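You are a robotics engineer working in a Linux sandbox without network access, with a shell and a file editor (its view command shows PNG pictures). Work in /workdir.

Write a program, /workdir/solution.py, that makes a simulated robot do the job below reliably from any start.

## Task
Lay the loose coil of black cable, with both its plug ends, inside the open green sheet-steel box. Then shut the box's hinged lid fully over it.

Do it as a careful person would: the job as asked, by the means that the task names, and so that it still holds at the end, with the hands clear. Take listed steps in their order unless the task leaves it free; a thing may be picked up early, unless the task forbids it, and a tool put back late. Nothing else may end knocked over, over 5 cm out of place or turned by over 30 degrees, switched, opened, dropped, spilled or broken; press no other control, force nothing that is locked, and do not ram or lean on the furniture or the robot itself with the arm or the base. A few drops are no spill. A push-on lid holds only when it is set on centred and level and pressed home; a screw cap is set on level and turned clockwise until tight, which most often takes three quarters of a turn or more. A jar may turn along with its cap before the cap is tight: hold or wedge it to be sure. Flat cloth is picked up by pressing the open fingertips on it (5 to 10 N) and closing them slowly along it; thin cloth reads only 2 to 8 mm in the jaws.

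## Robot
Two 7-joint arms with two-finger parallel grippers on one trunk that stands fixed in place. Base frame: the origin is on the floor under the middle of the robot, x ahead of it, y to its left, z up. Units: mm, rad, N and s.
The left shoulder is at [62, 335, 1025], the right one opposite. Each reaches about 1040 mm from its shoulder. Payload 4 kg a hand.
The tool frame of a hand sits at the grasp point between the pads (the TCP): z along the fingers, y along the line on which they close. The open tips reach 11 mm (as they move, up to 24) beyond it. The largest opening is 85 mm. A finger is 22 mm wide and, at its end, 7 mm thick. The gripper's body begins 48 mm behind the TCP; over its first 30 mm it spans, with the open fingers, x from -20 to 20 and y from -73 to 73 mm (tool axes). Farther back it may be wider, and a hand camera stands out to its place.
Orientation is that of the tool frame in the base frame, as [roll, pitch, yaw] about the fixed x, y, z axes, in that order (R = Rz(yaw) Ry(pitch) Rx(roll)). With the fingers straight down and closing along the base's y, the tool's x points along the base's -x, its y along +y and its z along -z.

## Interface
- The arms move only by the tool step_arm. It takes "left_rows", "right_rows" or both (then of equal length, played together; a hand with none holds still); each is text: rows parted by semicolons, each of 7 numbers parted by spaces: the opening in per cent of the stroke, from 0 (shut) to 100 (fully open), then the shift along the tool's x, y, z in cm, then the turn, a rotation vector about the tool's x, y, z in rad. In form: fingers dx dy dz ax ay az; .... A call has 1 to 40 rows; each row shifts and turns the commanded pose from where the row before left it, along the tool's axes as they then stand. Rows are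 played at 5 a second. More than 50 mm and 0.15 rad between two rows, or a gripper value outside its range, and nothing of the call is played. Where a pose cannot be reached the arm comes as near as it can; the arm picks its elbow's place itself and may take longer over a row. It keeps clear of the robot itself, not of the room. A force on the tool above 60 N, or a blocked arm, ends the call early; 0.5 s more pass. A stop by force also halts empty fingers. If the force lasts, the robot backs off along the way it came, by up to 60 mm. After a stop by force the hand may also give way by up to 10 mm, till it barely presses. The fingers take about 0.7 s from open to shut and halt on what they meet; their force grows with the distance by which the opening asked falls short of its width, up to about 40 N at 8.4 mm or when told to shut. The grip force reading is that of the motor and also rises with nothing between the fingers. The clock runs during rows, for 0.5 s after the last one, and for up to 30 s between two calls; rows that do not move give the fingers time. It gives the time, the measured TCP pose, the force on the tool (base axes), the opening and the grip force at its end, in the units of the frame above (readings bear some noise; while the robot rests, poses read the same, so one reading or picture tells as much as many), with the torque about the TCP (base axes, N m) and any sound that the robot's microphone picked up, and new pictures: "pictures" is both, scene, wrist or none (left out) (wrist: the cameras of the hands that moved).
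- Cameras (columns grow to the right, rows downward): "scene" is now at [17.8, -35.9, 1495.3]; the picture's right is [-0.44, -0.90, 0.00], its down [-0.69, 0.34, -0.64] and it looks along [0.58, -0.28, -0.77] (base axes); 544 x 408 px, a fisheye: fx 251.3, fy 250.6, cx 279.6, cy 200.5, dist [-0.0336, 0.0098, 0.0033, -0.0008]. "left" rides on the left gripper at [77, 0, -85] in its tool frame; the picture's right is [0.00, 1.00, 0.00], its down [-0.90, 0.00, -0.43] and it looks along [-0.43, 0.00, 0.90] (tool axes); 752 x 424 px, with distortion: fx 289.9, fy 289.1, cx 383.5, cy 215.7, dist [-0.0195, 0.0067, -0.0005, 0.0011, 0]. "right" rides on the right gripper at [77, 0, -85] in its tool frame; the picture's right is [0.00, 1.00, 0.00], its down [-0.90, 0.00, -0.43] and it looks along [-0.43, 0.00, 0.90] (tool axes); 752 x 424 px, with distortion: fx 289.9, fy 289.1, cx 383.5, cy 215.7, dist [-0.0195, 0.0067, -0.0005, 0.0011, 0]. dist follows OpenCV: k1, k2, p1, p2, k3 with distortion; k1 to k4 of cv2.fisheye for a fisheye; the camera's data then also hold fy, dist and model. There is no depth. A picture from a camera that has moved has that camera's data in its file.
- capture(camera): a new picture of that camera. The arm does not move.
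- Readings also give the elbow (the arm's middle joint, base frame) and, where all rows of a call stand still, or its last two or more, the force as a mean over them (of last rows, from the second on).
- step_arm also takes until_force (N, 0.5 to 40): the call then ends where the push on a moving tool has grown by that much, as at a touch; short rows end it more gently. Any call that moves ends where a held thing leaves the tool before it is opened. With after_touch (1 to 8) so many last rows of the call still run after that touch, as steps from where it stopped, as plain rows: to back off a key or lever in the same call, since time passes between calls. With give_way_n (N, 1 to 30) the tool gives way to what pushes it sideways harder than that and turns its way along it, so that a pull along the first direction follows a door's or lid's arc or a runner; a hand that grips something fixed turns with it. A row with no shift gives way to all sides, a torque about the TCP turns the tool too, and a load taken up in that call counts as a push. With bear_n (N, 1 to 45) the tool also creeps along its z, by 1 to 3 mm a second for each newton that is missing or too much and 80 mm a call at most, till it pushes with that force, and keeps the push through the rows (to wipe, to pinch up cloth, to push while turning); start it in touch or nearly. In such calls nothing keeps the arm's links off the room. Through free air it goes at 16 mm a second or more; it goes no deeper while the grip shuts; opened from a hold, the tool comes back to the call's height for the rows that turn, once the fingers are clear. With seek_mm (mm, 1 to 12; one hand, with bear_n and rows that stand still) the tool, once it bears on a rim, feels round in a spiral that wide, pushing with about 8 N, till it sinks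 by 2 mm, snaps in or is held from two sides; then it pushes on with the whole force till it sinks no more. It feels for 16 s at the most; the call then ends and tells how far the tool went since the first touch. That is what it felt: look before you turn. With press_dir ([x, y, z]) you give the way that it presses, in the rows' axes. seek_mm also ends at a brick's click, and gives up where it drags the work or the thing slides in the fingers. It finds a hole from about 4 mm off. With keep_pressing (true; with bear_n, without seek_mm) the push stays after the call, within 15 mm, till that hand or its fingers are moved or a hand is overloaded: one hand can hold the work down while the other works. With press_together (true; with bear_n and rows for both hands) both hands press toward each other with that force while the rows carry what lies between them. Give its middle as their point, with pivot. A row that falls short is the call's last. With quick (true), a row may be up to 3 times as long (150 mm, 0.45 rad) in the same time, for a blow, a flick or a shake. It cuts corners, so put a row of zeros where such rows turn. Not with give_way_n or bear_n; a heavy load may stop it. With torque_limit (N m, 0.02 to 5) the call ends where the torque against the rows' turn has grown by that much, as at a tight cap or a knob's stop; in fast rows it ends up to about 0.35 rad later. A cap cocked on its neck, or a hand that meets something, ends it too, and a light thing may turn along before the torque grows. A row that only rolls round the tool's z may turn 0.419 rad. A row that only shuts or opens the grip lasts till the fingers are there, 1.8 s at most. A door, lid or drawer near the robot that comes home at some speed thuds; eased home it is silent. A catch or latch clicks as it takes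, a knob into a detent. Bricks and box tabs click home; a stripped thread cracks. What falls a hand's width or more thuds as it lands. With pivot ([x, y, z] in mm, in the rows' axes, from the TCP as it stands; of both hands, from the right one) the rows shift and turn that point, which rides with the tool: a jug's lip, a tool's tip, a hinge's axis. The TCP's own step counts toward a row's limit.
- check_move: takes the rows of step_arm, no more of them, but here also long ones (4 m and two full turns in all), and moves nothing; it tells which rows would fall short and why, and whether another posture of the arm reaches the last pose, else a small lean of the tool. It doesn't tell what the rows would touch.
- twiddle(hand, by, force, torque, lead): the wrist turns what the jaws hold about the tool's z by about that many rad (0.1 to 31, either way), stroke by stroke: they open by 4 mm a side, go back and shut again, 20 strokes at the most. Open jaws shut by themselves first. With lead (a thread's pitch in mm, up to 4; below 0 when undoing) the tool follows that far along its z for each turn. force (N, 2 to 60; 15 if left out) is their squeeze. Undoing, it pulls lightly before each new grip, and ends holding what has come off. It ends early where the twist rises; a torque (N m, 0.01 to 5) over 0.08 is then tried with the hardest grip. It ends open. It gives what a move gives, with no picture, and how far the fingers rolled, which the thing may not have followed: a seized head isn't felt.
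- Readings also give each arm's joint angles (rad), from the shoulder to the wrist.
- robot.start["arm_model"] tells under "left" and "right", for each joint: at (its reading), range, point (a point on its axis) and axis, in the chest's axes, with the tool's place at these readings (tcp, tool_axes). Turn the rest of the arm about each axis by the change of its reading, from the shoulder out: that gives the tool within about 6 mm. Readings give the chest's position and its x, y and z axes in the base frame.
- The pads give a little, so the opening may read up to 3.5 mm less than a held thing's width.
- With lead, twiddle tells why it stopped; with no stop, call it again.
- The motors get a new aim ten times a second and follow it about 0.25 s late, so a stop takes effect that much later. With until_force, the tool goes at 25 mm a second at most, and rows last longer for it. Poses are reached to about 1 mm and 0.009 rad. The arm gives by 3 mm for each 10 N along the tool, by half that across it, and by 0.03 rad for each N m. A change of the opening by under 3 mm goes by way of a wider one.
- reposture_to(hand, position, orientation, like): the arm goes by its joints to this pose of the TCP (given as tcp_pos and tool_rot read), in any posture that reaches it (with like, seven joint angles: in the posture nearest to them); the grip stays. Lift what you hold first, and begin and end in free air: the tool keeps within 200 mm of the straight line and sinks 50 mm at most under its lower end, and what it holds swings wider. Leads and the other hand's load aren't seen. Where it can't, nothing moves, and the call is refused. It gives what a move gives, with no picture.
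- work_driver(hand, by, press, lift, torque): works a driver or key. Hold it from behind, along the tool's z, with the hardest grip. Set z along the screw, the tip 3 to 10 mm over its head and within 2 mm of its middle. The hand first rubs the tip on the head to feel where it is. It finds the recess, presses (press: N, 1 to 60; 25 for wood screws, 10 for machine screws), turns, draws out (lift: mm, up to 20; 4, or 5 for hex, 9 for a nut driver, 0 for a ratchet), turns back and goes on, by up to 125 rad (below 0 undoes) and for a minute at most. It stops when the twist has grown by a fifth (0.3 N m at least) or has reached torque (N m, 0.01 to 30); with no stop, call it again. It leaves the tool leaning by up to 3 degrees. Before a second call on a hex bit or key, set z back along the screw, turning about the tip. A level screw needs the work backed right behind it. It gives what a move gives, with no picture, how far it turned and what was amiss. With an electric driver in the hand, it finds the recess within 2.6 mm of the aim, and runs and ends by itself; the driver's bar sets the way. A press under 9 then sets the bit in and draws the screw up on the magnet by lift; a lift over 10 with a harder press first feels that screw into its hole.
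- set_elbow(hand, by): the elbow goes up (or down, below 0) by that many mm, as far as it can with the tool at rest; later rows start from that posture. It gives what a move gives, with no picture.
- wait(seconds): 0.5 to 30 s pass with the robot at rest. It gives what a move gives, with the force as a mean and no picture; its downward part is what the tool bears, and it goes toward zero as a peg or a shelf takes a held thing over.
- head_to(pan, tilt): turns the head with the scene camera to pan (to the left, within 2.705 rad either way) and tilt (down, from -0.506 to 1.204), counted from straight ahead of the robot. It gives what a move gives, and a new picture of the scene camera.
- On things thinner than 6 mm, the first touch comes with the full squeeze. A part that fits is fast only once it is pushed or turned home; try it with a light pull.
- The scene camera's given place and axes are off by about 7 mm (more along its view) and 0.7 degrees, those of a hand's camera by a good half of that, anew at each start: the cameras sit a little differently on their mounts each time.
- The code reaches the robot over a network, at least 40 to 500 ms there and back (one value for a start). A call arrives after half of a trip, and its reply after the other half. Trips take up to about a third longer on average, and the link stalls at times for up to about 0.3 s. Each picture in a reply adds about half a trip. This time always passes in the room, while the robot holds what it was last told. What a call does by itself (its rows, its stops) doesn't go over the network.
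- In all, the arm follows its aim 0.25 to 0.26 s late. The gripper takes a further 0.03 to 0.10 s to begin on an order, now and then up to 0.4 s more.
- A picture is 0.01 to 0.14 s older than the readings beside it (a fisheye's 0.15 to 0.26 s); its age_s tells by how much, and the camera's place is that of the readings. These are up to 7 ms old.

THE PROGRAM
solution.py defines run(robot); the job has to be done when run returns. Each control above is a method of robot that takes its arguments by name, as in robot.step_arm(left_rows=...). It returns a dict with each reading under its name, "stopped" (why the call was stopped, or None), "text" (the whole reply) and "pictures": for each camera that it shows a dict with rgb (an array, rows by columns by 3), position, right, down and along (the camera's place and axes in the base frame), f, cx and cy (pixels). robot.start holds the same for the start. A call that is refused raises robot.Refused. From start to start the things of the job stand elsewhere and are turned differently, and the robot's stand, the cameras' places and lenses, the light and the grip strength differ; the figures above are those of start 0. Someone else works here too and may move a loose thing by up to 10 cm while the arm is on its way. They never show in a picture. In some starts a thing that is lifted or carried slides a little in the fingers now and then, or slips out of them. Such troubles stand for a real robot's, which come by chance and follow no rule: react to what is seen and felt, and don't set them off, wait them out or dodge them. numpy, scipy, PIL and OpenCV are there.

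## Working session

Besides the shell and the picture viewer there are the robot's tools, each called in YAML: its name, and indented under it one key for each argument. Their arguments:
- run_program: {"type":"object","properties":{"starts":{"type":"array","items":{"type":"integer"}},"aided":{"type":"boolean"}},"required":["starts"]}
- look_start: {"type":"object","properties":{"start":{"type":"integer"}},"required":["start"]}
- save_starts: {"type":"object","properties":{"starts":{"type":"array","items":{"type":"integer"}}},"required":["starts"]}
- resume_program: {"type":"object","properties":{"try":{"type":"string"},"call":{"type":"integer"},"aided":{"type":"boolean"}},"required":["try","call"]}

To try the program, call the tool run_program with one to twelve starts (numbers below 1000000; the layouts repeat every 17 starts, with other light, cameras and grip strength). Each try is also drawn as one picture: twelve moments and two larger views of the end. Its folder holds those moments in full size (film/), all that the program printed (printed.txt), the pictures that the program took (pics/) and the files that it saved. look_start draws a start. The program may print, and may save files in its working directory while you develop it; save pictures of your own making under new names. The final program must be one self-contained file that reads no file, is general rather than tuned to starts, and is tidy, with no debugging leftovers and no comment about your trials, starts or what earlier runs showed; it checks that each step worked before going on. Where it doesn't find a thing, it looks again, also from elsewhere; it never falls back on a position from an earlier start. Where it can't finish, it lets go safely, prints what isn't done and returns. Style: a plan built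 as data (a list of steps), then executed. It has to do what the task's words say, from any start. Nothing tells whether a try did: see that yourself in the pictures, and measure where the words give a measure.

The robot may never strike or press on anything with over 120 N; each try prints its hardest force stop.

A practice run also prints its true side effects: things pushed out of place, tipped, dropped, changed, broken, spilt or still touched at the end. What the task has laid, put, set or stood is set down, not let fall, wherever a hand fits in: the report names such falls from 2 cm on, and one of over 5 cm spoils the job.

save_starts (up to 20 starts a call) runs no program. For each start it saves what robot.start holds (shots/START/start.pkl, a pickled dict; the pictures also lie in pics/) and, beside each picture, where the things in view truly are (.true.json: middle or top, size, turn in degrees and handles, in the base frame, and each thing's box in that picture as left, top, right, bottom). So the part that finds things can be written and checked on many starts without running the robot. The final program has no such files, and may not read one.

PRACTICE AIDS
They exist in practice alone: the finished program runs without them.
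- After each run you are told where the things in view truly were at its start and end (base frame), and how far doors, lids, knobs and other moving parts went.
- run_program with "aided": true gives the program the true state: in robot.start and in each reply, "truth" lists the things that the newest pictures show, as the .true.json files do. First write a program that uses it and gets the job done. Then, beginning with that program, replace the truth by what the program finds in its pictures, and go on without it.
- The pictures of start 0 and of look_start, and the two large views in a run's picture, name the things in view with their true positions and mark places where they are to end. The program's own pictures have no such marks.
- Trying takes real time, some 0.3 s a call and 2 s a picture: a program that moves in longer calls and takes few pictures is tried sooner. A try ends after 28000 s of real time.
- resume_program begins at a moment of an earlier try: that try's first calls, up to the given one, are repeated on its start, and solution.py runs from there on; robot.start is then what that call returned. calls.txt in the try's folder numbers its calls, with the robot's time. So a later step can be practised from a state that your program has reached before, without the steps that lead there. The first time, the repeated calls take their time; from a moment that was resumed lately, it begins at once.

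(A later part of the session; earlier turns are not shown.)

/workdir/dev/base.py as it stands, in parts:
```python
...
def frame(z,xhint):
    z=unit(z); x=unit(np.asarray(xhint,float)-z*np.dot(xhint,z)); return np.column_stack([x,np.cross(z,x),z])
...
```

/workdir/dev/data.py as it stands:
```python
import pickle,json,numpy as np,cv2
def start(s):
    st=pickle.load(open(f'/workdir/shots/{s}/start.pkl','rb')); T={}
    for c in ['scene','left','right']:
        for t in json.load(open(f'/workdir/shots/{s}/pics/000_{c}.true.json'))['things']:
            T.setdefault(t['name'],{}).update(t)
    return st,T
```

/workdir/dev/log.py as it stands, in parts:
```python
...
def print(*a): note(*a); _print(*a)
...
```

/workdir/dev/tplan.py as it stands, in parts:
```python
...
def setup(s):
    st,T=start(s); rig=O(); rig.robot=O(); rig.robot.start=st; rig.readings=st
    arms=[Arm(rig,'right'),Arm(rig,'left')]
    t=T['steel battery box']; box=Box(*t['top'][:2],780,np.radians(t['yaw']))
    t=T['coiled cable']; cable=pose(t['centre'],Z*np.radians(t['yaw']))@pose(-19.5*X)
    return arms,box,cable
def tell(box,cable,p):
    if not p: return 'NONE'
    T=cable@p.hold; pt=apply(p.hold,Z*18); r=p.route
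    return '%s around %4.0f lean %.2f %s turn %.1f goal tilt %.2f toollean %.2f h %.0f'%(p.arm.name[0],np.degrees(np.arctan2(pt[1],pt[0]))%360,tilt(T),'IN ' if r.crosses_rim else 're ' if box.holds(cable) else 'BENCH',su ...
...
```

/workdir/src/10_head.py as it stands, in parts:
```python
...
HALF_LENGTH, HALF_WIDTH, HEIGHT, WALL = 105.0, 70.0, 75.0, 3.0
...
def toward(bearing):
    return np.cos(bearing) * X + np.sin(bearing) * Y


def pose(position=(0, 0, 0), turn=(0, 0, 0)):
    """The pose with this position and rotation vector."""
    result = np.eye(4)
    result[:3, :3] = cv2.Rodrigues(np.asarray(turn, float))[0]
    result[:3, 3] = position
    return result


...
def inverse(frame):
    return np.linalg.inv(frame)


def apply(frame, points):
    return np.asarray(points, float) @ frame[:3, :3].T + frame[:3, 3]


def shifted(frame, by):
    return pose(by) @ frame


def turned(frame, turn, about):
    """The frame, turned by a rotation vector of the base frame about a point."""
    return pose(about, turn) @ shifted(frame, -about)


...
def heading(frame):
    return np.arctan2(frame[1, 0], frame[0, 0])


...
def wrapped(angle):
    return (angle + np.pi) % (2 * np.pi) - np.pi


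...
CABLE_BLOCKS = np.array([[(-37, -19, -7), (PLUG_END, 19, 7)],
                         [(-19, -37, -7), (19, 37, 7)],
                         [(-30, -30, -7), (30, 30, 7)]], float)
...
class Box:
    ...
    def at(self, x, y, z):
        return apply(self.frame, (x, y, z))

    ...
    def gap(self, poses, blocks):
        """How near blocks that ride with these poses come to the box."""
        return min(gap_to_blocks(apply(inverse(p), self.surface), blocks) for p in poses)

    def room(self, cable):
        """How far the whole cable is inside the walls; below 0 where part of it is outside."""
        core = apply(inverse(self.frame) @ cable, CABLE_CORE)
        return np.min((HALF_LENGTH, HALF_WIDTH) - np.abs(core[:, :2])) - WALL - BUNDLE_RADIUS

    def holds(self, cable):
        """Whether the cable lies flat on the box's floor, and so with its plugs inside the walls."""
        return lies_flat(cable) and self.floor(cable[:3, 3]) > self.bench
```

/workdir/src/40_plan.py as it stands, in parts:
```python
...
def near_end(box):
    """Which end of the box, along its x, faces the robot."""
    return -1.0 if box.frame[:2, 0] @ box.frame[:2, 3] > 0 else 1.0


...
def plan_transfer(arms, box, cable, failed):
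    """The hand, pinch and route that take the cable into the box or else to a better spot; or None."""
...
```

```bash
cd /workdir; cat src/50_job.py; cat dev/log.py dev/tplan.py
```

```text
# ---------------------------------------------------------------- the job

class Job:
    """What is known of the things, and the steps of the job."""

    def __init__(self, robot):
        self.robot = robot
        self.readings = dict(robot.start)
        self.arms = [Arm(self, "right"), Arm(self, "left")]
        self.camera_shift = {}
        self.views = []
        self.box = self.cable = None
        self.transfer = self.route = self.hold = self.lid_end = None

    # ---- means

    def call(self, control, **arguments):
        try:
            reply = getattr(self.robot, control)(**arguments)
        except self.robot.Refused as why:
            raise Setback(f"{control} was refused: {why}") from why
        self.readings.update(reply)
        return reply

    def look(self, camera):
        view = View(self.call("capture", camera=camera)["pictures"][camera])
        view.truth = self.readings.get("truth")
        return view

    def rise(self, arm):
        """Take the hand up into free air."""
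        height = self.box.bench + 340
        straight_up = [shifted(arm.tool, Z * by) for by in range(0, int(height - arm.tool[2, 3]), 10)]
        reachable = [tool for tool in straight_up if arm.stretch(tool) < arm.STRETCH - 8]
        goal = arm.raised(arm.tool, height)
        if distance(arm.tool, goal) > 15:
            arm.move(*reachable[-1:], goal)

    def park(self, arm):
        """Swing the arm out to its own side."""
        bearing = 0.5 * np.sign(arm.shoulder[1]) * arm.axes[0, 2]
        angles = np.array([bearing, 0.1, 0, 1.45, 0, 1.59, np.clip(arm.angles[6], -2.7, 2.7)])
        goal = arm.forward(angles)[0]
        if distance(arm.tool, goal) > 40:
            self.rise(arm)
            arm.swing(goal, angles)

    def travel(self, arm, goal, opening):
        """Bring an empty hand to a pose, with the other one out of its way."""
        for other in self.arms:
            if other is not arm:
                self.park(other)
        self.arm = arm
        angles, straight = arm.posture(goal), arm.follows(arm.angles, [goal])
        if angles is None:
            raise Setback(f"the {arm.name} hand can't reach there")
        near_or_high = distance(arm.tool, goal) < 150 or max(arm.tool[2, 3], goal[2, 3]) > self.box.bench + 190
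        if (straight is None or np.abs(straight - angles).max() > 1.0 or not near_or_high
                or self.box.gap(track([arm.tool, goal], 30, 0.2), hand_blocks(STROKE)) < 15):
            self.rise(arm)
            ready = arm.raised(goal, self.box.bench + 340)
            ready_angles = arm.follows(angles, [ready])
            arm.swing(ready, angles if ready_angles is None else ready_angles)
        arm.opening = opening
        arm.move(goal)

    def look_at(self, target, reach, pitch, bearings):
        """A hand camera's view of the target from the first of these sides that can be had, or None."""
        arms = sorted(self.arms, key=lambda arm: arm is not self.arm)
        for arm, bearing in product(arms, bearings):
            goal = vantage(target, bearing, reach, pitch)
            if arm.posture(goal) is not None and self.box.gap([goal], hand_blocks(STROKE)) > 25:
                self.travel(arm, goal, STROKE)
                return self.look(arm.name)
        return None

    def front_bearings(self):
        return heading(self.box.frame) - np.pi / 2 + np.array([0, -0.7, 0.7, -1.4, 1.4])

    def check_hold(self):
        if not 9 < self.arm.width < 24:
            raise Setback("the cable is not in the fingers")

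    def let_go(self):
        """Set down or ease down whatever the hand holds, and draw the hand back."""
        arm = self.arm
        if self.hold is not None:
            self.cable = arm.tool @ inverse(self.hold)
            self.hold = None
            if arm.width > 6:
                arm.feel(shifted(arm.tool, Z * (self.box.bench + 15 - arm.tool[2, 3])), force=3)
                arm.grip(RELEASE_OPENING)
        if self.box is not None and arm.tool[2, 3] < self.box.bench + 60:
            arm.move(shifted(arm.tool, Z * (self.box.bench + 100 - arm.tool[2, 3])))

    # ---- steps

    def find_box(self):
        self.views = [self.look(camera) for camera in ("scene", "left", "right")]
        self.box = locate_box(self.views)
        view = self.look_at(self.box.at(0, 0, 60), 330, 0.45, self.front_bearings())
        self.box = fit_box(self.box, [view])
        self.views.append(view)

    def find_cable(self):
        if not self.views:
            self.views = [self.look_at(self.cable[:3, 3], 300, 0.25, heading(self.arm.tool) + np.array([0, -0.7, 0.7, -1.4, 1.4]))]
        self.cable, self.views = locate_cable(self.views, self.box) , []
        if self.cable is None:
            raise Setback("the cable is not to be seen")

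    def reach_for_cable(self):
        self.transfer = plan = plan_transfer(self.arms, self.box, self.cable)
        self.travel(plan.arm, plan.hover, PINCH_OPENING)
        self.views = [self.look(plan.arm.name)]
        cable = locate_cable(self.views, self.box)
        if cable is None:
            self.views = []
            raise Setback("the cable is no longer there")
        if distance(cable, self.cable) > 25 or abs(wrapped(heading(cable) - heading(self.cable))) > 0.4:
            raise Setback("the cable lies elsewhere now")
        self.cable, self.views = cable, []

    def pinch_cable(self):
        arm, plan = self.arm, self.transfer
        tool = pinch(self.cable, plan.around, plan.side, plan.lean)
        arm.move(shifted(tool, 45 * Z), shifted(tool, 25 * Z))
        self.look(arm.name)
        if arm.feel(shifted(tool, -9 * Z), force=4):
            if arm.tool[2, 3] > tool[2, 3] + 3:
                raise Setback("a finger came down on something")
            arm.move(shifted(arm.tool, 2.6 * Z))
        arm.grip(0)
        self.hold = inverse(self.cable) @ arm.tool
        self.look(arm.name)
        self.check_hold()

    def carry_cable(self):
        arm, box = self.arm, self.box
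        for routes in (routes_into_box, routes_to_bench):
            self.route = route = workable(arm, arm.angles, box, self.cable, self.hold, routes)
            if route:
                break
        else:
            raise Setback("there is no clear way for the cable")
        arm.move(route.to_box[0] @ self.hold, step=15)
        self.check_hold()
        self.look(arm.name)
        if route.to_box[1:]:
            arm.move(*[p @ self.hold for p in route.to_box[1:]], step=20, turn_step=0.1)
            self.check_hold()
            self.look(arm.name)
        arm.move(*[p @ self.hold for p in route.over], step=20, turn_step=0.1)
        self.check_hold()
        self.look(arm.name)

    def set_cable_down(self):
        arm, goal = self.arm, self.route.goal @ self.hold
        if not arm.feel(shifted(goal, -8 * Z), force=3):
            raise Setback("the cable did not come to rest")
        self.check_hold()
        if arm.tool[2, 3] > goal[2, 3] + 15:
            raise Setback("the cable came down on something")
        self.cable, self.hold = arm.tool @ inverse(self.hold), None
        arm.grip(RELEASE_OPENING)
        arm.move(shifted(goal, Z * (HEIGHT + RIM_CLEARANCE)))
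        if not self.route.inside:
            raise Setback("the cable has only been brought nearer")

    def check_cable(self):
        view = self.look_at(self.box.at(0, -10, 10), 270, 0.25, self.front_bearings())
        self.box = fit_box(self.box, [view])
        self.cable = locate_cable([view], self.box)
        if not self.box.holds(self.cable):
            raise Setback("the cable is not all in the box")

    def take_handle(self):
        arm, end = plan_lid(self.arms, self.box)
        self.travel(arm, handle_grip(self.box, end, self.box.angle, 160), HANDLE_OPENING)
        self.box = fit_box(self.box, [self.look(arm.name)])
        arm.move(handle_grip(self.box, end, self.box.angle, 80))
        self.box = fit_box(self.box, [self.look(arm.name)])
        if arm.feel(handle_grip(self.box, end, self.box.angle), force=4):
            raise Setback("the hand met something on its way to the handle")
        arm.grip(0)
        self.lid_end = end
        if not 4 < arm.width < 13:
            raise Setback("the handle is not in the fingers")

    def ease_lid_down(self):
        arm, box, end = self.arm, self.box, self.lid_end
        marks = np.linspace(box.angle, np.radians(5), 4)
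        for start, stop in zip(marks, marks[1:]):
            arm.move(*[handle_grip(box, end, angle) for angle in np.linspace(start, stop, 13)[1:]])
            if not 4 < arm.width < 13:
                raise Setback("the handle left the fingers")
        arm.feel(*[handle_grip(box, end, angle) for angle in np.radians(np.arange(4.7, -5, -0.3))], force=5)
        arm.grip(RELEASE_OPENING)
        arm.move(*off_the_lid(box, end))
        self.lid_end = None

    def check_lid(self):
        self.box = fit_box(Box(*self.box.values[:4], 0), [self.look(self.arm.name)])
        self.look("scene")
        if self.box.angle > 0.03:
            raise Setback("the lid is not shut")

    def clear_hands(self):
        for arm in self.arms:
            self.park(arm)


Step = namedtuple("Step", "what action back_to")

PLAN = [
    Step("find the box", Job.find_box, back_to=Job.find_box),
    Step("find the cable", Job.find_cable, back_to=Job.find_cable),
    Step("reach for the cable", Job.reach_for_cable, back_to=Job.find_cable),
    Step("pinch the coil", Job.pinch_cable, back_to=Job.find_cable),
    Step("carry the cable over the box", Job.carry_cable, back_to=Job.find_cable),
    Step("set the cable down in the box", Job.set_cable_down, back_to=Job.find_cable),
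    Step("see that the whole cable is inside", Job.check_cable, back_to=Job.find_cable),
    Step("take the lid by its handle", Job.take_handle, back_to=Job.take_handle),
    Step("ease the lid down", Job.ease_lid_down, back_to=Job.check_lid),
    Step("see that the lid is shut", Job.check_lid, back_to=Job.take_handle),
    Step("take the hands clear", Job.clear_hands, back_to=Job.clear_hands),
]
TRIES = 4  # for each step


def run(robot):
    job, failures, index = Job(robot), Counter(), 0
    actions = [step.action for step in PLAN]
    while index < len(PLAN):
        step = PLAN[index]
        try:
            step.action(job)
            index += 1
        except Setback as why:
            print(f"Could not {step.what}: {why}.")
            failures[index] += 1
            job.let_go()
            if failures[index] == TRIES:
                print("Not done: " + "; ".join(rest.what for rest in PLAN[index:]) + ".")
                return
            index = actions.index(step.back_to)
    print("The cable lies in the box and the lid is shut.")
# ---- development only: log every call, and keep pictures with their readings
import pickle as _pk
np.set_printoptions(precision=1,suppress=True,linewidth=200)
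_call=Job.call; _shots=[]; _log=open('log.txt','w'); _print=print
def note(*a): _print(*a,file=_log,flush=True)
def print(*a): note(*a); _print(*a)
def _logged(self,control,**kw):
    import sys
    r=_call(self,control,**kw); R=self.readings
    f=sys._getframe(1); who=[]
    while f and f.f_code.co_name!='run': who.append(f.f_code.co_name); f=f.f_back
    h='left' if 'left_rows' in kw else 'right' if 'right_rows' in kw else kw.get('hand')
    self.n=getattr(self,'n',0)+1
    if h: note('%3d %6.1f %s %s %s w%.1f F%s q%s %s %s'%(self.n,R['t'],who[-1],h[0],R[h+'_tcp_pos'],R[h+'_width'],R[h+'_wrist_force'],np.array(R[h+'_joint angles']),(r['stopped'] or '').split(';')[0][:90],[l[:100] for l in r['text'].split('\n') if l.startswith('heard') or 'reach' in l] or ''))
    if 'heard' in r['text']: _print(self.n,who[-1],[l for l in r['text'].split('\n') if l.startswith('heard')])
    for c,p in r.get('pictures',{}).items():
        T={}
        for t in r.get('truth',[]):
            if t['name'] in('coiled cable','steel battery box','battery box lid'): T.setdefault(t['name'],{}).update(t)
        k=T.get('coiled cable'); b=T.get('steel battery box'); l=T.get('battery box lid')
        note('%3d        %s PIC %s'%(self.n,who[-1],c),k and (k['centre'],k['yaw'],k['tilt']),b and (b.get('centre') or b.get('top'),b['yaw']),l and l['now'])
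        q=dict(p); q['png']=cv2.imencode('.png',q.pop('rgb'))[1]
        _shots.append(dict(n=self.n,step=who[-1],camera=c,pic=q,truth=T,hold=self.hold,box=None if self.box is None else self.box.values,readings={a:b for a,b in R.items() if a not in('pictures','truth','text','arm_model')}))
    return r
Job.call=_logged
_run=run
def run(robot):
    try: _run(robot)
    finally: _pk.dump(_shots,open('shots.pkl','wb'))
import sys,time; sys.path.insert(0,'/workdir/dev')
from data import *
import glob
exec(''.join(open(f).read() for f in sorted(glob.glob('/workdir/src/[1-4]*.py'))))
np.set_printoptions(precision=2,suppress=True,linewidth=170)
class O: pass
def setup(s):
    st,T=start(s); rig=O(); rig.robot=O(); rig.robot.start=st; rig.readings=st
    arms=[Arm(rig,'right'),Arm(rig,'left')]
    t=T['steel battery box']; box=Box(*t['top'][:2],780,np.radians(t['yaw']))
    t=T['coiled cable']; cable=pose(t['centre'],Z*np.radians(t['yaw']))@pose(-19.5*X)
    return arms,box,cable
def tell(box,cable,p):
    if not p: return 'NONE'
    T=cable@p.hold; pt=apply(p.hold,Z*18); r=p.route
    return '%s around %4.0f lean %.2f %s turn %.1f goal tilt %.2f toollean %.2f h %.0f'%(p.arm.name[0],np.degrees(np.arctan2(pt[1],pt[0]))%360,tilt(T),'IN ' if r.crosses_rim else 're ' if box.holds(cable) else 'BENCH',sum(map(angle_between,r.way,r.way[1:])),tilt(r.goal),tilt(r.goal@p.hold),r.way[0][2,3]-780)
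if __name__=='__main__':
  for s in range(17):
    arms,box,cable=setup(s)
    t0=time.time(); p=plan_transfer(arms,box,cable,[]); print(s,tell(box,cable,p),p and (inverse(box.frame)@p.route.goal@p.hold)[:2,3],'%.1fs'%(time.time()-t0))
```

```bash
cd /workdir; cat dev/data.py dev/ttilt.py dev/shots.py dev/see.py dev/crop.py dev/mont.py; cat dev/drop.py; ls runs | tail -30
```

```text
import pickle,json,numpy as np,cv2
def start(s):
    st=pickle.load(open(f'/workdir/shots/{s}/start.pkl','rb')); T={}
    for c in ['scene','left','right']:
        for t in json.load(open(f'/workdir/shots/{s}/pics/000_{c}.true.json'))['things']:
            T.setdefault(t['name'],{}).update(t)
    return st,T
import sys; sys.path.insert(0,'/workdir/dev')
from crop import *
cases=[('010_start23',[33,35,39]),('010_start27',[25,27,31]),('010_start19',[33,35,39]),('010_start22',[142,144,148]),('010_start20',[25,27,31]),('010_start25',[87,89,93]),('010_start34',[22,24,28]),('010_start33',[70,72,76]),('010_start18',[24,26,28]),('010_start29',[25,27,31])]
part=int(sys.argv[1]); ims=[]
for r,ns in cases[part::2]:
    SV=[(s,v) for s,v,c in views_of(load_run('/workdir/runs/'+r)) if s['n'] in ns]; V=[v for s,v in SV]; s=SV[0][0]; box=true_box(s); t=s['truth']['coiled cable']
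    for vs in (V[:1],V[::2],V):
        o=[]
        for reach,leans in ((300,FLAT),(110,ASLANT)):
            if len(vs)==1 and leans is ASLANT: continue
            t0=time.time(); g=locate_cable(vs,box,box.at(-105,20,0),reach,leans); C=g.cable
            o.append('%.2f (%.2f %.2f) tilt %2.0f off %3.0f %.0fs'%(*g[:3],np.degrees(tilt(C)),np.linalg.norm(apply(C,19.5*X)-t['centre']),time.time()-t0))
        print(r,len(vs),'true tilt',t['tilt'],' | '.join(o),flush=True)
    if 12<t['tilt']<168:
      for s,v in SV: ims.append(crop(s,v,np.array(t['centre']),half=100,k=2,gamma=0.7,over=[(apply(C,np.hstack([COIL_WIRE[:,32:64],PLUG_WIRE])[0]),(0,255,255))]))
save(ims,3,f='/tmp/m%d.png'%part)
import pickle,glob,cv2,numpy as np
from scipy.spatial.transform import Rotation as _R
def load_run(d):
    S=pickle.load(open(d+'/shots.pkl','rb'))
    for s in S: s['run']=d.split('/')[-1]
    return S
def picture(s):
    p=dict(s['pic']); p['rgb']=cv2.imdecode(p.pop('png'),1); return p
def all_shots(pattern='/workdir/runs/0*'):
    out=[]
    for f in sorted(glob.glob(pattern+'/shots.pkl')):
        try: out+=load_run(f[:-10])
        except Exception as e: print('bad',f,e)
    return out
def tool_of(s,h=None):
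    h=h or s['camera']; T=np.eye(4); T[:3,:3]=_R.from_euler('xyz',s['readings'][h+'_tool_rot']).as_matrix(); T[:3,3]=s['readings'][h+'_tcp_pos']; return T
def true_cable(s):
    t=s['truth'].get('coiled cable')
    if not t: return None
    a=np.radians(t['yaw']); T=np.eye(4); T[:3,:3]=_R.from_rotvec([0,0,a]).as_matrix(); T[:3,3]=np.array(t['centre'])-19.5*T[:3,0]; return T
import sys,time; sys.path.insert(0,'/workdir/dev')
from shots import *
import glob
exec(''.join(open(f).read() for f in sorted(glob.glob('/workdir/src/[12]*.py'))))
np.set_printoptions(precision=1,suppress=True,linewidth=190)
def draw(im,v,pts,c,k=1):
    for x,y in v.project(np.asarray(pts).reshape(-1,3)):
        if abs(x)<5000 and abs(y)<5000: cv2.circle(im,(int(((x+.5)*k-.5)*16),int(((y+.5)*k-.5)*16)),10,c,-1,cv2.LINE_AA,4)
def true_box(s):
    t=s['truth'].get('steel battery box'); l=s['truth'].get('battery box lid')
    if not t: return None
    return Box(*(t.get('centre') or t['top'])[:2],780,np.radians(t['yaw']),np.radians(l['now']) if l else LID_OPEN)
def views_of(S):
    cams={'left':HandCamera(),'right':HandCamera()}
    for s in S:
        if s['camera']=='scene': yield s,View(picture(s)),None
        else:
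            c=cams[s['camera']]; yield s,c.view(picture(s),tool_of(s),s['readings'][s['camera']+'_width']),c
import sys; sys.path.insert(0,'/workdir/dev')
from see import *
def crop(s,v,at,half=70,k=3,gamma=0.6,over=None):
    im=picture(s)['rgb'][...,::-1].copy(); im=np.clip((im/255.)**gamma*280,0,255).astype(np.uint8)
    im=cv2.resize(im,None,fx=k,fy=k,interpolation=cv2.INTER_CUBIC)
    for pts,c in over or []: draw(im,v,pts,c,k)
    x,y=v.project(at); h=half*k; im=cv2.copyMakeBorder(im,h,h,h,h,0); x=int(np.clip(x,0,752)*k); y=int(np.clip(y,0,424)*k)
    o=im[y:y+2*h,x:x+2*h].copy(); cv2.putText(o,'%s %d'%(s['run'],s['n']),(3,14),0,0.5,(0,255,255)); return o
def save(ims,n=4,f='/tmp/m.png'):
    while len(ims)%n: ims.append(ims[0]*0)
    cv2.imwrite(f,np.vstack([np.hstack(ims[i:i+n]) for i in range(0,len(ims),n)]))
if __name__=='__main__':
    ims=[]
    for a in sys.argv[1:]:
        r,ns=a.split(':'); ns=list(map(int,ns.split(',')))
        for s in load_run('/workdir/runs/'+r):
            if s['n'] in ns:
                v=View(picture(s)); t=s['truth'].get('coiled cable'); ims.append(crop(s,v,np.array(t['centre'])))
    save(ims)
import sys,cv2,numpy as np
out=sys.argv[1]; n=int(sys.argv[2]); fs=sys.argv[3:]
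ims=[cv2.imread(f) for f in fs]
H=max(i.shape[0] for i in ims); W=max(i.shape[1] for i in ims)
o=[]
for f,i in zip(fs,ims):
    c=np.zeros((H,W,3),np.uint8); c[:i.shape[0],:i.shape[1]]=i
    cv2.putText(c,'/'.join(f.split('/')[-3:]).replace('/pics',''),(5,15),0,0.5,(0,255,255),1); o.append(c)
while len(o)%n: o.append(o[0]*0)
cv2.imwrite(out,np.vstack([np.hstack(o[i:i+n]) for i in range(0,len(o),n)]))
# ---- development only: let the cable go over the rim, and record how it comes to rest
def _drops(job):
    rng=np.random.default_rng(int(abs(job.robot.start['right_tcp_pos'][0]*1000+job.robot.start['left_tcp_pos'][1]*10)))
    job.find_box(); done=0
    for attempt in range(8):
        try:
            job.find_cable(); job.reach_for_cable(); job.pinch_cable()
            arm,box=job.arm,job.box
            was_in=box.room(job.cable)>-8
            if was_in:
                above=at_height(job.cable,box.bench+HEIGHT+RIM_CLEARANCE)
                goal=next(places_in_box(arm,box,job.hold)); top=at_height(goal,box.bench+HEIGHT+RIM_CLEARANCE)
                arm.move(at_height(job.cable,box.bench+30)@job.hold, at_height(goal,box.bench+30)@job.hold, top@job.hold)
            else:
                route=workable(arm,arm.angles,box,job.cable,job.hold,routes_into_box)
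                if not route: raise Setback('no route')
                arm.move(*[p@job.hold for p in route.to_box],step=20); top=route.over[-1]
            com=apply(top,(8,0,0)); u=apply(inverse(box.frame),com)[0]
            want=near_end(box)*HALF_LENGTH+rng.uniform(-45,45)
            spot=shifted(top,box.frame[:3,0]*(want-u))
            arm.move(shifted(spot,box.frame[:3,0]*near_end(box)*20)@job.hold,step=20)
            arm.opening=30; arm.move(spot@job.hold,step=10); job.hold=None; arm.grip(30)
            v=job.look(arm.name); t=_thing([v],'coiled cable','centre')
            print('DROP u=%.0f plugs toward %.0f'%(want,np.degrees(wrapped(heading(top)-heading(box.frame)))), t and (apply(inverse(box.frame),t['centre']).round(),t['yaw'],t['tilt']))
            note(t)
            target=box.at(near_end(box)*90,0,30); f=job.front_bearings()
            for reach,pitch,b in ((270,0.25,f),(270,0.7,f),(270,0.6,f[0]-np.array([1.5,1.2,0.9]))):
                v=job.look_at(target,reach,pitch,b) or v
                t=_thing([v],'coiled cable','centre') or t
            done+=1
            if not t or 12<t['tilt']<168 or done==3: return
            job.views=[]; job.cable=pose(t['centre'])
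        except Setback as why:
            print('setback',why); job.let_go(); job.views=[]
def _run(robot): _drops(Job(robot))
003_start0
004_start0
004_start1
005_start0
008_start2
008_start3
008_start4
008_start5
009_start10
009_start11
009_start12
009_start13
009_start14
009_start15
009_start16
009_start17
009_start6
009_start7
009_start8
009_start9
010_start18
010_start19
010_start20
010_start22
010_start23
010_start25
010_start27
010_start29
010_start33
010_start34
```

```bash
cd /workdir; cat > dev/tplan2.py <<'E'
import sys; sys.path.insert(0,'/workdir/dev')
from tplan import *
mode=sys.argv[1]
rng=np.random.default_rng(1)
if mode=='stage':
  for s in (0,1,4,7,11,14):
    arms,box,_=setup(s)
    for h in np.radians(np.arange(0,360,45)):
        cable=pose(box.at(near_end(box)*(HALF_LENGTH+170),20,7),Z*(h+heading(box.frame)))
        t0=time.time(); p=plan_transfer(arms,box,cable,[]); print(s,round(np.degrees(h)),tell(box,cable,p),'%.1fs'%(time.time()-t0),flush=True)
if mode=='inside':
  for s in range(17):
    arms,box,_=setup(s)
    for k in range(2):
        while True:
            cable=box.frame@pose((rng.uniform(-70,70),rng.uniform(-30,30),10),Z*(np.pi*rng.integers(2)+rng.normal()*0.4))
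            if box.room(cable)>0: break
        t0=time.time(); p=plan_transfer(arms,box,cable,[]); print(s,apply(inverse(box.frame),cable[:3,3]),round(np.degrees(wrapped(heading(cable)-heading(box.frame)))),tell(box,cable,p),'%.1fs'%(time.time()-t0),flush=True)
if mode=='near':
  for s in range(17):
    arms,box,_=setup(s)
    for k in range(2):
        while True:
            cable=box.frame@pose((rng.uniform(-200,-140),rng.uniform(-80,100),7),Z*rng.uniform(0,6.28))
            if box.gap([cable],CABLE_BLOCKS)>0 and box.gap([cable],CABLE_BLOCKS)<25: break
        t0=time.time(); p=plan_transfer(arms,box,cable,[]); print(s,apply(inverse(box.frame),cable[:3,3]),round(np.degrees(wrapped(heading(cable)-heading(box.frame)))),tell(box,cable,p),'%.1fs'%(time.time()-t0),flush=True)
if mode=='moved':
  for s in range(17):
    arms,box,c0=setup(s)
    for k in range(3):
        while True:
            cable=turned(shifted(c0,100*toward(rng.uniform(0,6.28))),Z*rng.normal()*0.5,c0[:3,3])
            if box.gap([cable],CABLE_BLOCKS)>5 and not box.holds(cable): break
        t0=time.time(); p=plan_transfer(arms,box,cable,[]); print(s,apply(inverse(box.frame),cable[:3,3]),round(np.degrees(wrapped(heading(cable)-heading(box.frame)))),tell(box,cable,p),'%.1fs'%(time.time()-t0),flush=True)
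E
export OMP_NUM_THREADS=1; (timeout 560 python dev/tplan2.py stage > /tmp/a.txt 2>&1 &) ; timeout 560 python dev/tplan2.py inside > /tmp/b.txt 2>&1; sleep 20; cat /tmp/a.txt /tmp/b.txt
```

```text
0 0 r around  195 lean 0.00 IN  turn 0.3 goal tilt 0.00 toollean 0.00 h 32 1.9s
0 45 r around  180 lean 0.00 IN  turn 0.8 goal tilt 0.00 toollean 0.00 h 32 2.1s
0 90 r around  180 lean 0.00 IN  turn 1.6 goal tilt 0.00 toollean 0.00 h 32 2.1s
0 135 r around  180 lean 0.00 IN  turn 2.4 goal tilt 0.00 toollean 0.00 h 32 2.2s
0 180 r around  195 lean 0.00 IN  turn 0.3 goal tilt 0.00 toollean 0.00 h 32 2.4s
0 225 r around  180 lean 0.00 IN  turn 0.8 goal tilt 0.00 toollean 0.00 h 32 2.0s
0 270 r around  180 lean 0.00 IN  turn 1.6 goal tilt 0.00 toollean 0.00 h 32 2.3s
0 315 r around  180 lean 0.00 IN  turn 2.4 goal tilt 0.00 toollean 0.00 h 32 2.4s
1 0 r around  180 lean 0.00 IN  turn 3.1 goal tilt 0.00 toollean 0.00 h 32 3.0s
1 45 r around  180 lean 0.00 IN  turn 0.8 goal tilt 0.00 toollean 0.00 h 32 2.2s
1 90 r around  180 lean 0.00 IN  turn 1.6 goal tilt 0.00 toollean 0.00 h 32 2.5s
1 135 r around  180 lean 0.00 IN  turn 2.4 goal tilt 0.00 toollean 0.00 h 32 2.3s
1 180 r around  180 lean 0.00 IN  turn 3.1 goal tilt 0.00 toollean 0.00 h 32 2.8s
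1 225 r around  180 lean 0.00 IN  turn 0.8 goal tilt 0.00 toollean 0.00 h 32 1.9s
1 270 r around  180 lean 0.00 IN  turn 1.6 goal tilt 0.00 toollean 0.00 h 32 1.5s
1 315 r around  180 lean 0.00 IN  turn 2.4 goal tilt 0.00 toollean 0.00 h 32 1.5s
4 0 l around  180 lean 0.00 IN  turn 0.0 goal tilt 0.00 toollean 0.00 h 32 1.0s
4 45 l around  180 lean 0.00 IN  turn 0.8 goal tilt 0.00 toollean 0.00 h 32 1.1s
4 90 r around  180 lean 0.00 IN  turn 1.6 goal tilt 0.00 toollean 0.00 h 32 1.2s
4 135 r around  180 lean 0.00 IN  turn 2.4 goal tilt 0.00 toollean 0.00 h 32 1.6s
4 180 r around  180 lean 0.00 IN  turn 3.1 goal tilt 0.00 toollean 0.00 h 32 1.5s
4 225 r around  180 lean 0.00 IN  turn 0.8 goal tilt 0.00 toollean 0.00 h 32 1.9s
4 270 r around  180 lean 0.00 IN  turn 1.6 goal tilt 0.00 toollean 0.00 h 32 1.8s
4 315 l around  180 lean 0.00 IN  turn 0.8 goal tilt 0.00 toollean 0.00 h 32 1.2s
7 0 l around  180 lean 0.00 IN  turn 0.0 goal tilt 0.00 toollean 0.00 h 32 1.5s
7 45 l around  180 lean 0.00 IN  turn 0.8 goal tilt 0.00 toollean 0.00 h 32 1.9s
7 90 r around  180 lean 0.00 IN  turn 1.6 goal tilt 0.00 toollean 0.00 h 32 1.4s
7 135 r around  180 lean 0.00 IN  turn 2.4 goal tilt 0.00 toollean 0.00 h 32 0.9s
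7 180 r around  180 lean 0.00 IN  turn 3.1 goal tilt 0.00 toollean 0.00 h 32 1.2s
7 225 r around  180 lean 0.00 IN  turn 0.8 goal tilt 0.00 toollean 0.00 h 32 1.1s
7 270 r around  180 lean 0.00 IN  turn 1.6 goal tilt 0.00 toollean 0.00 h 32 1.5s
7 315 l around  180 lean 0.00 IN  turn 0.8 goal tilt 0.00 toollean 0.00 h 32 1.4s
11 0 r around  195 lean 0.00 IN  turn 0.3 goal tilt 0.00 toollean 0.00 h 32 2.3s
11 45 r around  180 lean 0.00 IN  turn 0.8 goal tilt 0.00 toollean 0.00 h 32 2.0s
11 90 r around  180 lean 0.00 IN  turn 1.6 goal tilt 0.00 toollean 0.00 h 32 1.7s
11 135 r around  180 lean 0.00 IN  turn 2.4 goal tilt 0.00 toollean 0.00 h 32 1.8s
11 180 r around  195 lean 0.00 IN  turn 0.3 goal tilt 0.00 toollean 0.00 h 32 2.2s
11 225 r around  180 lean 0.00 IN  turn 0.8 goal tilt 0.00 toollean 0.00 h 32 1.7s
11 270 r around  180 lean 0.00 IN  turn 1.6 goal tilt 0.00 toollean 0.00 h 32 1.7s
11 315 r around  180 lean 0.00 IN  turn 2.4 goal tilt 0.00 toollean 0.00 h 32 1.6s
14 0 r around  195 lean 0.00 IN  turn 0.3 goal tilt 0.00 toollean 0.00 h 32 1.6s
14 45 r around  180 lean 0.00 IN  turn 0.8 goal tilt 0.00 toollean 0.00 h 32 1.5s
14 90 r around  180 lean 0.00 IN  turn 1.6 goal tilt 0.00 toollean 0.00 h 32 1.8s
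14 135 r around  180 lean 0.00 IN  turn 2.4 goal tilt 0.00 toollean 0.00 h 32 2.4s
14 180 r around  180 lean 0.00 IN  turn 3.1 goal tilt 0.00 toollean 0.00 h 32 2.9s
14 225 r around  180 lean 0.00 IN  turn 3.9 goal tilt 0.00 toollean 0.00 h 32 2.2s
14 270 r around  180 lean 0.00 IN  turn 4.7 goal tilt 0.00 toollean 0.00 h 32 1.8s
14 315 r around  180 lean 0.00 IN  turn 5.5 goal tilt 0.00 toollean 0.00 h 32 1.3s
0 [ 1.66 27.03 10.  ] -30 r around  210 lean 0.00 re  turn 0.0 goal tilt 0.00 toollean 0.00 h 32 1.4s
0 [-26.34  -4.6   10.  ] -12 r around   44 lean 0.12 re  turn 0.0 goal tilt 0.00 toollean 0.12 h 32 4.3s
1 [-12.71   2.98  10.  ] 1 r around  210 lean 0.00 re  turn 0.0 goal tilt 0.00 toollean 0.00 h 32 0.7s
1 [  5.34 -10.22  10.  ] -4 r around  180 lean 0.00 re  turn 0.0 goal tilt 0.00 toollean 0.00 h 32 0.4s
2 [-41.52 -14.26  10.  ] 0 r around   44 lean 0.12 re  turn 0.0 goal tilt 0.00 toollean 0.12 h 32 3.1s
2 [31.47  2.47 10.  ] 170 r around   45 lean 0.00 re  turn 0.0 goal tilt 0.00 toollean 0.00 h 32 2.7s
3 [17.29 16.6  10.  ] -133 r around   90 lean 0.00 re  turn 0.0 goal tilt 0.00 toollean 0.00 h 32 2.0s
3 [ 58.42 -27.62  10.  ] 142 r around   45 lean 0.00 re  turn 0.0 goal tilt 0.00 toollean 0.00 h 32 1.9s
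4 [ 13.01 -14.39  10.  ] -2 r around  180 lean 0.00 re  turn 0.0 goal tilt 0.00 toollean 0.00 h 32 0.4s
4 [ 1.52 15.18 10.  ] 168 r around  195 lean 0.00 re  turn 0.0 goal tilt 0.00 toollean 0.00 h 32 0.4s
5 [44.75 11.   10.  ] 161 r around   60 lean 0.00 re  turn 0.0 goal tilt 0.00 toollean 0.00 h 32 2.8s
5 [ 42.33 -18.52  10.  ] -160 r around  300 lean 0.00 re  turn 0.0 goal tilt 0.00 toollean 0.00 h 32 3.2s
6 [30.79 20.13 10.  ] 169 r around  135 lean 0.00 re  turn 0.0 goal tilt 0.00 toollean 0.00 h 32 2.2s
6 [19.51 18.3  10.  ] -38 r around  210 lean 0.00 re  turn 0.0 goal tilt 0.00 toollean 0.00 h 32 1.0s
7 [-48.93  -1.07  10.  ] -19 r around   44 lean 0.12 re  turn 0.0 goal tilt 0.00 toollean 0.12 h 32 3.6s
7 [ 46.38 -26.24  10.  ] 165 r around  256 lean 0.12 re  turn 0.0 goal tilt 0.00 toollean 0.12 h 32 2.4s
8 [-11.03 -23.64  10.  ] -3 r around  181 lean 0.12 re  turn 0.0 goal tilt 0.00 toollean 0.12 h 32 0.4s
8 [51.42  7.93 10.  ] -165 NONE 4.1s
9 [-22.15   2.62  10.  ] 145 r around  210 lean 0.00 re  turn 0.0 goal tilt 0.00 toollean 0.00 h 32 0.9s
9 [-35.95 -14.59  10.  ] -16 r around   45 lean 0.00 re  turn 0.0 goal tilt 0.00 toollean 0.00 h 32 4.2s
10 [-33.91  15.79  10.  ] 1 r around  226 lean 0.12 re  turn 0.0 goal tilt 0.00 toollean 0.12 h 32 4.6s
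10 [-6.17  5.19 10.  ] -35 r around  210 lean 0.00 re  turn 0.0 goal tilt 0.00 toollean 0.00 h 32 1.3s
11 [-54.64 -17.81  10.  ] -19 r around   45 lean 0.00 re  turn 0.0 goal tilt 0.00 toollean 0.00 h 32 3.4s
11 [-26.17   4.6   10.  ] 12 r around  301 lean 0.12 re  turn 0.0 goal tilt 0.00 toollean 0.12 h 32 4.1s
12 [38.45 17.47 10.  ] 161 r around   75 lean 0.00 re  turn 0.0 goal tilt 0.00 toollean 0.00 h 32 3.2s
12 [58.48 11.38 10.  ] -180 r around   45 lean 0.00 re  turn 0.0 goal tilt 0.00 toollean 0.00 h 32 2.9s
13 [ 0.85 17.11 10.  ] -10 r around  195 lean 0.00 re  turn 0.0 goal tilt 0.00 toollean 0.00 h 32 0.6s
13 [37.63  1.54 10.  ] 153 r around   60 lean 0.00 re  turn 0.0 goal tilt 0.00 toollean 0.00 h 32 2.4s
14 [-13.77 -12.29  10.  ] -24 r around  166 lean 0.12 re  turn 0.0 goal tilt 0.00 toollean 0.12 h 32 1.6s
14 [-37.53  20.47  10.  ] 4 r around  240 lean 0.00 re  turn 0.0 goal tilt 0.00 toollean 0.00 h 32 1.8s
15 [19.81 -7.14 10.  ] -178 r around  209 lean 0.12 re  turn 0.0 goal tilt 0.00 toollean 0.12 h 32 3.1s
15 [  0.53 -29.    10.  ] 19 r around  165 lean 0.00 re  turn 0.0 goal tilt 0.00 toollean 0.00 h 32 0.5s
16 [-30.03  14.89  10.  ] 15 r around  211 lean 0.12 re  turn 0.0 goal tilt 0.00 toollean 0.12 h 32 2.6s
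16 [-40.7  24.3  10. ] -21 r around  270 lean 0.00 re  turn 0.0 goal tilt 0.00 toollean 0.00 h 32 2.4s
```

```bash
cd /workdir; export OMP_NUM_THREADS=1; (timeout 560 python dev/tplan2.py near > /tmp/a.txt 2>&1 &) ; timeout 560 python dev/tplan2.py moved > /tmp/b.txt 2>&1; sleep 45; cat /tmp/a.txt; echo; awk '{print}' /tmp/b.txt | grep -v "around  180 lean 0.00 IN"; wc -l /tmp/b.txt
```

```text
0 [-150.34   -6.34    7.  ] -162 r around   60 lean 0.00 IN  turn 4.3 goal tilt 0.24 toollean 0.24 h 32 7.2s
0 [-169.04  -59.14    7.  ] -136 r around  210 lean 0.00 IN  turn 1.3 goal tilt 0.00 toollean 0.00 h 32 1.8s
1 [-164.42  -33.18    7.  ] -58 r around  180 lean 0.00 IN  turn 2.1 goal tilt 0.00 toollean 0.00 h 32 2.2s
1 [-152.77  -45.51    7.  ] -71 r around  180 lean 0.00 IN  turn 1.9 goal tilt 0.00 toollean 0.00 h 32 2.2s
2 [-148.32   77.78    7.  ] 170 r around  119 lean 0.12 IN  turn 0.7 goal tilt 0.00 toollean 0.12 h 32 10.3s
2 [-156.81   70.4     7.  ] 101 r around  164 lean 0.12 IN  turn 1.1 goal tilt 0.00 toollean 0.12 h 32 45.7s
3 [-142.18  -52.91    7.  ] 174 r around  120 lean 0.00 IN  turn 3.8 goal tilt 0.00 toollean 0.00 h 104 5.7s
3 [-146.32   -3.91    7.  ] -148 r around   45 lean 0.00 IN  turn 1.1 goal tilt 0.00 toollean 0.00 h 32 10.4s
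4 [-198.53   41.22    7.  ] -29 l around  180 lean 0.00 IN  turn 0.5 goal tilt 0.00 toollean 0.00 h 32 1.5s
4 [-150.39   79.39    7.  ] -122 r around  196 lean 0.12 IN  turn 1.6 goal tilt 0.00 toollean 0.12 h 32 28.0s
5 [-150.12  -68.71    7.  ] -63 r around  180 lean 0.00 IN  turn 2.0 goal tilt 0.00 toollean 0.00 h 32 1.9s
5 [-158.52  -47.86    7.  ] 143 r around  165 lean 0.00 IN  turn 2.2 goal tilt 0.00 toollean 0.00 h 32 8.3s
6 [-156.48   37.7     7.  ] 155 r around  119 lean 0.12 IN  turn 1.0 goal tilt 0.00 toollean 0.12 h 32 8.9s
6 [-158.13  -56.84    7.  ] 135 r around  180 lean 0.00 IN  turn 2.4 goal tilt 0.00 toollean 0.00 h 32 2.4s
7 [-164.81   71.14    7.  ] -99 r around  181 lean 0.12 IN  turn 1.5 goal tilt 0.00 toollean 0.12 h 32 20.9s
7 [-149.18  -57.6     7.  ] -96 r around  180 lean 0.00 IN  turn 1.5 goal tilt 0.00 toollean 0.00 h 32 1.4s
8 [-162.48   44.85    7.  ] -172 r around   45 lean 0.00 IN  turn 0.7 goal tilt 0.00 toollean 0.00 h 32 10.2s
8 [-155.11   -0.3     7.  ] 75 r around  180 lean 0.00 IN  turn 1.3 goal tilt 0.00 toollean 0.00 h 32 4.4s
9 [-145.7   -76.97    7.  ] 109 r around  180 lean 0.00 IN  turn 1.9 goal tilt 0.00 toollean 0.00 h 32 2.0s
9 [-163.66   65.09    7.  ] -133 r around  226 lean 0.12 IN  turn 4.2 goal tilt 0.00 toollean 0.12 h 104 16.6s
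10 [-148.32   51.82    7.  ] -143 r around   59 lean 0.12 IN  turn 4.3 goal tilt 0.12 toollean 0.23 h 32 15.9s
10 [-153.57   15.26    7.  ] -140 r around  226 lean 0.12 IN  turn 4.1 goal tilt 0.00 toollean 0.12 h 104 8.4s
11 [-190.74   11.85    7.  ] 52 r around  180 lean 0.00 IN  turn 0.9 goal tilt 0.00 toollean 0.00 h 32 1.8s
11 [-149.3    88.98    7.  ] 8 r around  179 lean 0.12 BENCH turn 1.5 goal tilt 0.00 toollean 0.12 h 32 37.8s
12 [-192.91  -15.15    7.  ] 34 r around  165 lean 0.00 IN  turn 0.1 goal tilt 0.00 toollean 0.00 h 32 6.3s
12 [-164.03  -33.13    7.  ] 95 r around  180 lean 0.00 IN  turn 1.7 goal tilt 0.00 toollean 0.00 h 32 2.8s
13 [-193.21    3.87    7.  ] 33 r around  165 lean 0.00 IN  turn 0.1 goal tilt 0.00 toollean 0.00 h 32 8.1s

0 [-261.14  144.59    7.  ] -127 r around  179 lean 0.12 IN  turn 0.9 goal tilt 0.00 toollean 0.12 h 32 7.3s
5 [-195.39  186.77    7.  ] 166 l around  179 lean 0.12 IN  turn 0.3 goal tilt 0.24 toollean 0.33 h 32 6.3s
5 [-160.92  144.07    7.  ] -103 l around  240 lean 0.00 IN  turn 1.3 goal tilt 0.12 toollean 0.12 h 32 11.0s
5 [-170.13  161.02    7.  ] -143 l around  180 lean 0.00 BENCH turn 0.0 goal tilt 0.00 toollean 0.00 h 32 18.0s
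9 [-221.66  166.98    7.  ] -162 l around  179 lean 0.12 IN  turn 0.2 goal tilt 0.24 toollean 0.32 h 32 9.1s
9 [-346.76  157.78    7.  ] 177 l around  195 lean 0.00 IN  turn 0.6 goal tilt 0.24 toollean 0.24 h 32 6.7s
10 [-180.21   -9.61    7.  ] -165 r around  225 lean 0.00 IN  turn 0.8 goal tilt 0.00 toollean 0.00 h 32 2.6s
10 [-147.63  142.63    7.  ] -180 l around  211 lean 0.12 BENCH turn 0.0 goal tilt 0.00 toollean 0.12 h 32 12.8s
11 [-229.59  216.71    7.  ] 89 l around  180 lean 0.00 BENCH turn 0.0 goal tilt 0.00 toollean 0.00 h 32 6.3s
11 [-149.13  102.49    7.  ] 50 r around  136 lean 0.12 IN  turn 0.2 goal tilt 0.12 toollean 0.24 h 32 48.3s
12 [-207.74  126.64    7.  ] 27 r around  181 lean 0.12 IN  turn 0.5 goal tilt 0.00 toollean 0.12 h 32 8.6s
12 [-207.94  126.65    7.  ] 80 r around  181 lean 0.12 IN  turn 4.3 goal tilt 0.12 toollean 0.00 h 32 8.5s
13 [-393.68  -76.55    7.  ] 13 r around  195 lean 0.00 IN  turn 0.5 goal tilt 0.00 toollean 0.00 h 32 2.0s
13 [-339.34   -0.39    7.  ] 7 r around  195 lean 0.00 IN  turn 0.4 goal tilt 0.00 toollean 0.00 h 32 1.9s
14 [-234.45  103.81    7.  ] -113 l around  180 lean 0.00 BENCH turn 0.0 goal tilt 0.00 toollean 0.00 h 32 5.1s
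14 [-378.41  114.19    7.  ] -170 r around  179 lean 0.12 IN  turn 2.8 goal tilt 0.00 toollean 0.12 h 32 6.6s
51 /tmp/b.txt
```

```bash
cd /workdir; grep -n "heard" runs/00[89]*/log.txt | cut -c1-230; echo; for r in 009_start6 009_start9 009_start10; do echo $r; grep "ease_lid\|take_handle" runs/$r/log.txt | cut -c1-200; done
```

```text
009_start6
009_start9
009_start10grep: runs/00[89]*/log.txt: No such file or directory
grep: runs/009_start6/log.txt: No such file or directory
grep: runs/009_start9/log.txt: No such file or directory
grep: runs/009_start10/log.txt: No such file or directory
```

```bash
cd /workdir; ls runs/009_start6 runs/010_start19; grep -n -i "thud" runs/00[89]*/*.txt | cut -c1-230; echo; tail -30 runs/009_start6/printed.txt | cut -c1-220
```

```text
runs/009_start6:
calls.txt
film
film.png
pics
printed.txt
shots.pkl
solution.py

runs/010_start19:
calls.txt
film
film.png
log.txt
pics
printed.txt
shots.pkl
solution.py
runs/008_start3/printed.txt:39: 39  119.2 ease_lid_down l [636.0, -93.6, 885.8] w7.7 F[1.4, 0.9, -1.2] q[ 0.7  0.9  0.3  1.9  0.4 -1.  -0.4] stopped in row 17 (left hand): the force on the tool changed by as much as was asked ['he
runs/009_start10/printed.txt:54: 53  124.6 ease_lid_down l [637.1, -163.7, 885.1] w8.2 F[1.6, -0.4, -0.7] q[ 1.   1.   0.5  1.8  0.3 -0.9 -0.5] stopped in row 22 (left hand): the force on the tool changed by as much as was asked [
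runs/009_start15/printed.txt:59: 58  157.1 ease_lid_down l [637.8, -92.4, 886.5] w7.7 F[-0.1, 0.1, 1.2] q[ 0.7  0.9  0.3  1.9  0.4 -1.  -0.4] stopped in row 21 (left hand): the force on the tool changed by as much as was asked ['h
runs/009_start16/printed.txt:51: 50  118.2 ease_lid_down l [601.2, -128.2, 885.9] w8.0 F[0.6, 0.7, -2.2] q[ 0.9  0.9  0.3  2.   0.3 -1.  -0.4] stopped in row 19 (left hand): the force on the tool changed by as much as was asked ['
runs/009_start7/printed.txt:75: 73  157.2 ease_lid_down l [565.7, -93.0, 884.2] w7.8 F[0.8, -0.1, -2.2] q[ 0.8  0.9  0.2  2.1  0.2 -1.1 -0.2] stopped in row 21 (left hand): the force on the tool changed by as much as was asked ['h

 17        carry_cable PIC right ([398.0, 48.0, 812.0], 56.0, 0) ([693.0, -156.0, 817.0], -45.0) 105.0
 18   38.6 carry_cable r [527.6, 4.2, 901.1] w14.2 F[0.3, 0.2, 0.0] q[ 0.7  0.7  0.2  1.2 -0.2  1.2 -2.9]  
 19        carry_cable PIC right ([562.0, -30.0, 884.0], -48.0, 0) ([693.0, -156.0, 817.0], -45.0) 105.0
 20   41.8 carry_cable r [670.4, -136.8, 903.2] w14.2 F[0.9, -0.3, -0.3] q[ 0.4  0.9  0.2  0.9 -0.2  1.4 -2.6]  
 21        carry_cable PIC right ([704.0, -172.0, 887.0], -48.0, 0) ([693.0, -156.0, 817.0], -45.0) 105.0
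 22   47.8 set_cable_down r [669.7, -136.1, 808.4] w14.2 F[-0.1, -0.4, 0.6] q[ 0.4  1.   0.2  1.  -0.2  1.1 -2.6] stopped in row 26 (right hand): the force on the tool changed by as much as was asked 
 23   49.5 set_cable_down r [670.4, -135.8, 808.3] w32.1 F[0.1, -0.2, 0.3] q[ 0.4  1.   0.2  1.  -0.2  1.1 -2.6]  
 24   51.0 set_cable_down r [672.1, -137.9, 904.3] w32.1 F[-0.7, -0.4, -0.4] q[ 0.4  0.9  0.2  0.9 -0.2  1.4 -2.6]  
 25   52.2 check_cable r [693.5, -155.6, 966.1] w85.2 F[0.2, 0.4, -0.1] q[ 0.3  1.   0.2  0.6 -0.2  1.6 -2.6]  
 26        check_cable PIC right ([704.0, -171.0, 791.0], -48.0, 0) ([693.0, -156.0, 817.0], -45.0) 105.0
 27   54.8 take_handle r [567.5, -188.3, 1119.7] w85.2 F[0.0, -0.1, 0.2] q[ 0.4  0.5  0.2  0.9 -0.1  1.7 -2.5]  
 28   57.8 take_handle r [373.5, -499.4, 1141.0] w85.2 F[1.0, -0.7, 0.2] q[-0.4  0.1  0.1  1.5 -0.   1.6 -2.5]  
 29   73.4 take_handle l [692.4, 103.9, 1120.0] w84.9 F[-0.3, 0.5, -0.7] q[-0.1  0.8 -0.1  1.6  1.3 -1.4 -2.5]  
 30   75.4 take_handle l [690.4, 104.6, 947.3] w50.3 F[0.5, 0.3, -0.1] q[-0.1  1.1 -0.1  1.6  1.3 -1.5 -2.2]  
 31        take_handle PIC left ([704.0, -171.0, 791.0], -48.0, 0) ([693.0, -156.0, 817.0], -45.0) 105.0
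 32   77.7 take_handle l [727.7, 32.1, 954.7] w50.3 F[0.2, 0.3, 0.7] q[-0.   1.1 -0.1  1.5  1.1 -1.4 -2.2]  
 33        take_handle PIC left ([704.0, -171.0, 791.0], -48.0, 0) ([693.0, -156.0, 817.0], -45.0) 105.0
 34   82.6 take_handle l [762.5, -40.0, 962.0] w50.3 F[-0.7, 0.4, -0.1] q[ 0.1  1.2 -0.1  1.3  1.1 -1.2 -2.3]  
 35   85.5 take_handle l [762.3, -40.1, 961.3] w7.7 F[-0.4, -0.6, 0.1] q[ 0.1  1.2 -0.1  1.3  1.1 -1.2 -2.3]  
 36   89.3 ease_lid_down l [713.6, -87.6, 977.4] w7.7 F[1.8, 0.5, -3.9] q[ 0.3  1.  -0.   1.5  1.  -1.1 -1.8]  
 37   92.4 ease_lid_down l [667.6, -134.8, 952.0] w7.7 F[-0.9, 2.8, -0.7] q[ 0.5  0.9  0.1  1.7  0.8 -0.9 -1.2]  
 38   95.5 ease_lid_down l [638.9, -162.1, 894.4] w7.7 F[-0.7, -1.1, -0.3] q[ 0.9  0.9  0.4  1.8  0.4 -0.9 -0.6]  
 39  100.0 ease_lid_down l [636.5, -163.8, 886.3] w7.7 F[0.6, -0.2, -1.0] q[ 1.   1.   0.5  1.8  0.3 -0.9 -0.5] stopped in row 19 (left hand): the force on the tool changed by as much as was asked 
 40  101.9 ease_lid_down l [636.4, -163.8, 886.2] w32.4 F[0.6, 0.5, 0.1] q[ 1.   1.   0.5  1.8  0.3 -0.9 -0.5]  
 41  103.5 ease_lid_down l [586.9, -114.4, 980.3] w32.4 F[-0.7, 0.3, -0.2] q[ 1.   0.7  0.5  2.   0.4 -0.8 -0.5]  
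 42        check_lid PIC left ([703.0, -171.0, 791.0], -48.0, 0) ([691.0, -155.0, 817.0], -45.0) -0.0
 43        check_lid PIC scene ([703.0, -171.0, 791.0], -48.0, 0) ([691.0, -155.0, 817.0], -45.0) -0.0
 44  106.7 clear_hands l [586.7, -113.9, 1118.8] w32.4 F[-0.3, -0.2, -0.1] q[ 0.9  0.4  0.4  1.9  0.7 -0.4 -0.7]  
 45  114.0 clear_hands l [373.6, 500.5, 1140.6] w32.4 F[-0.3, -0.1, -0.2] q[-0.5  0.1  0.   1.4  0.   1.6 -0.5]  
The cable lies in the box and the lid is shut.
```

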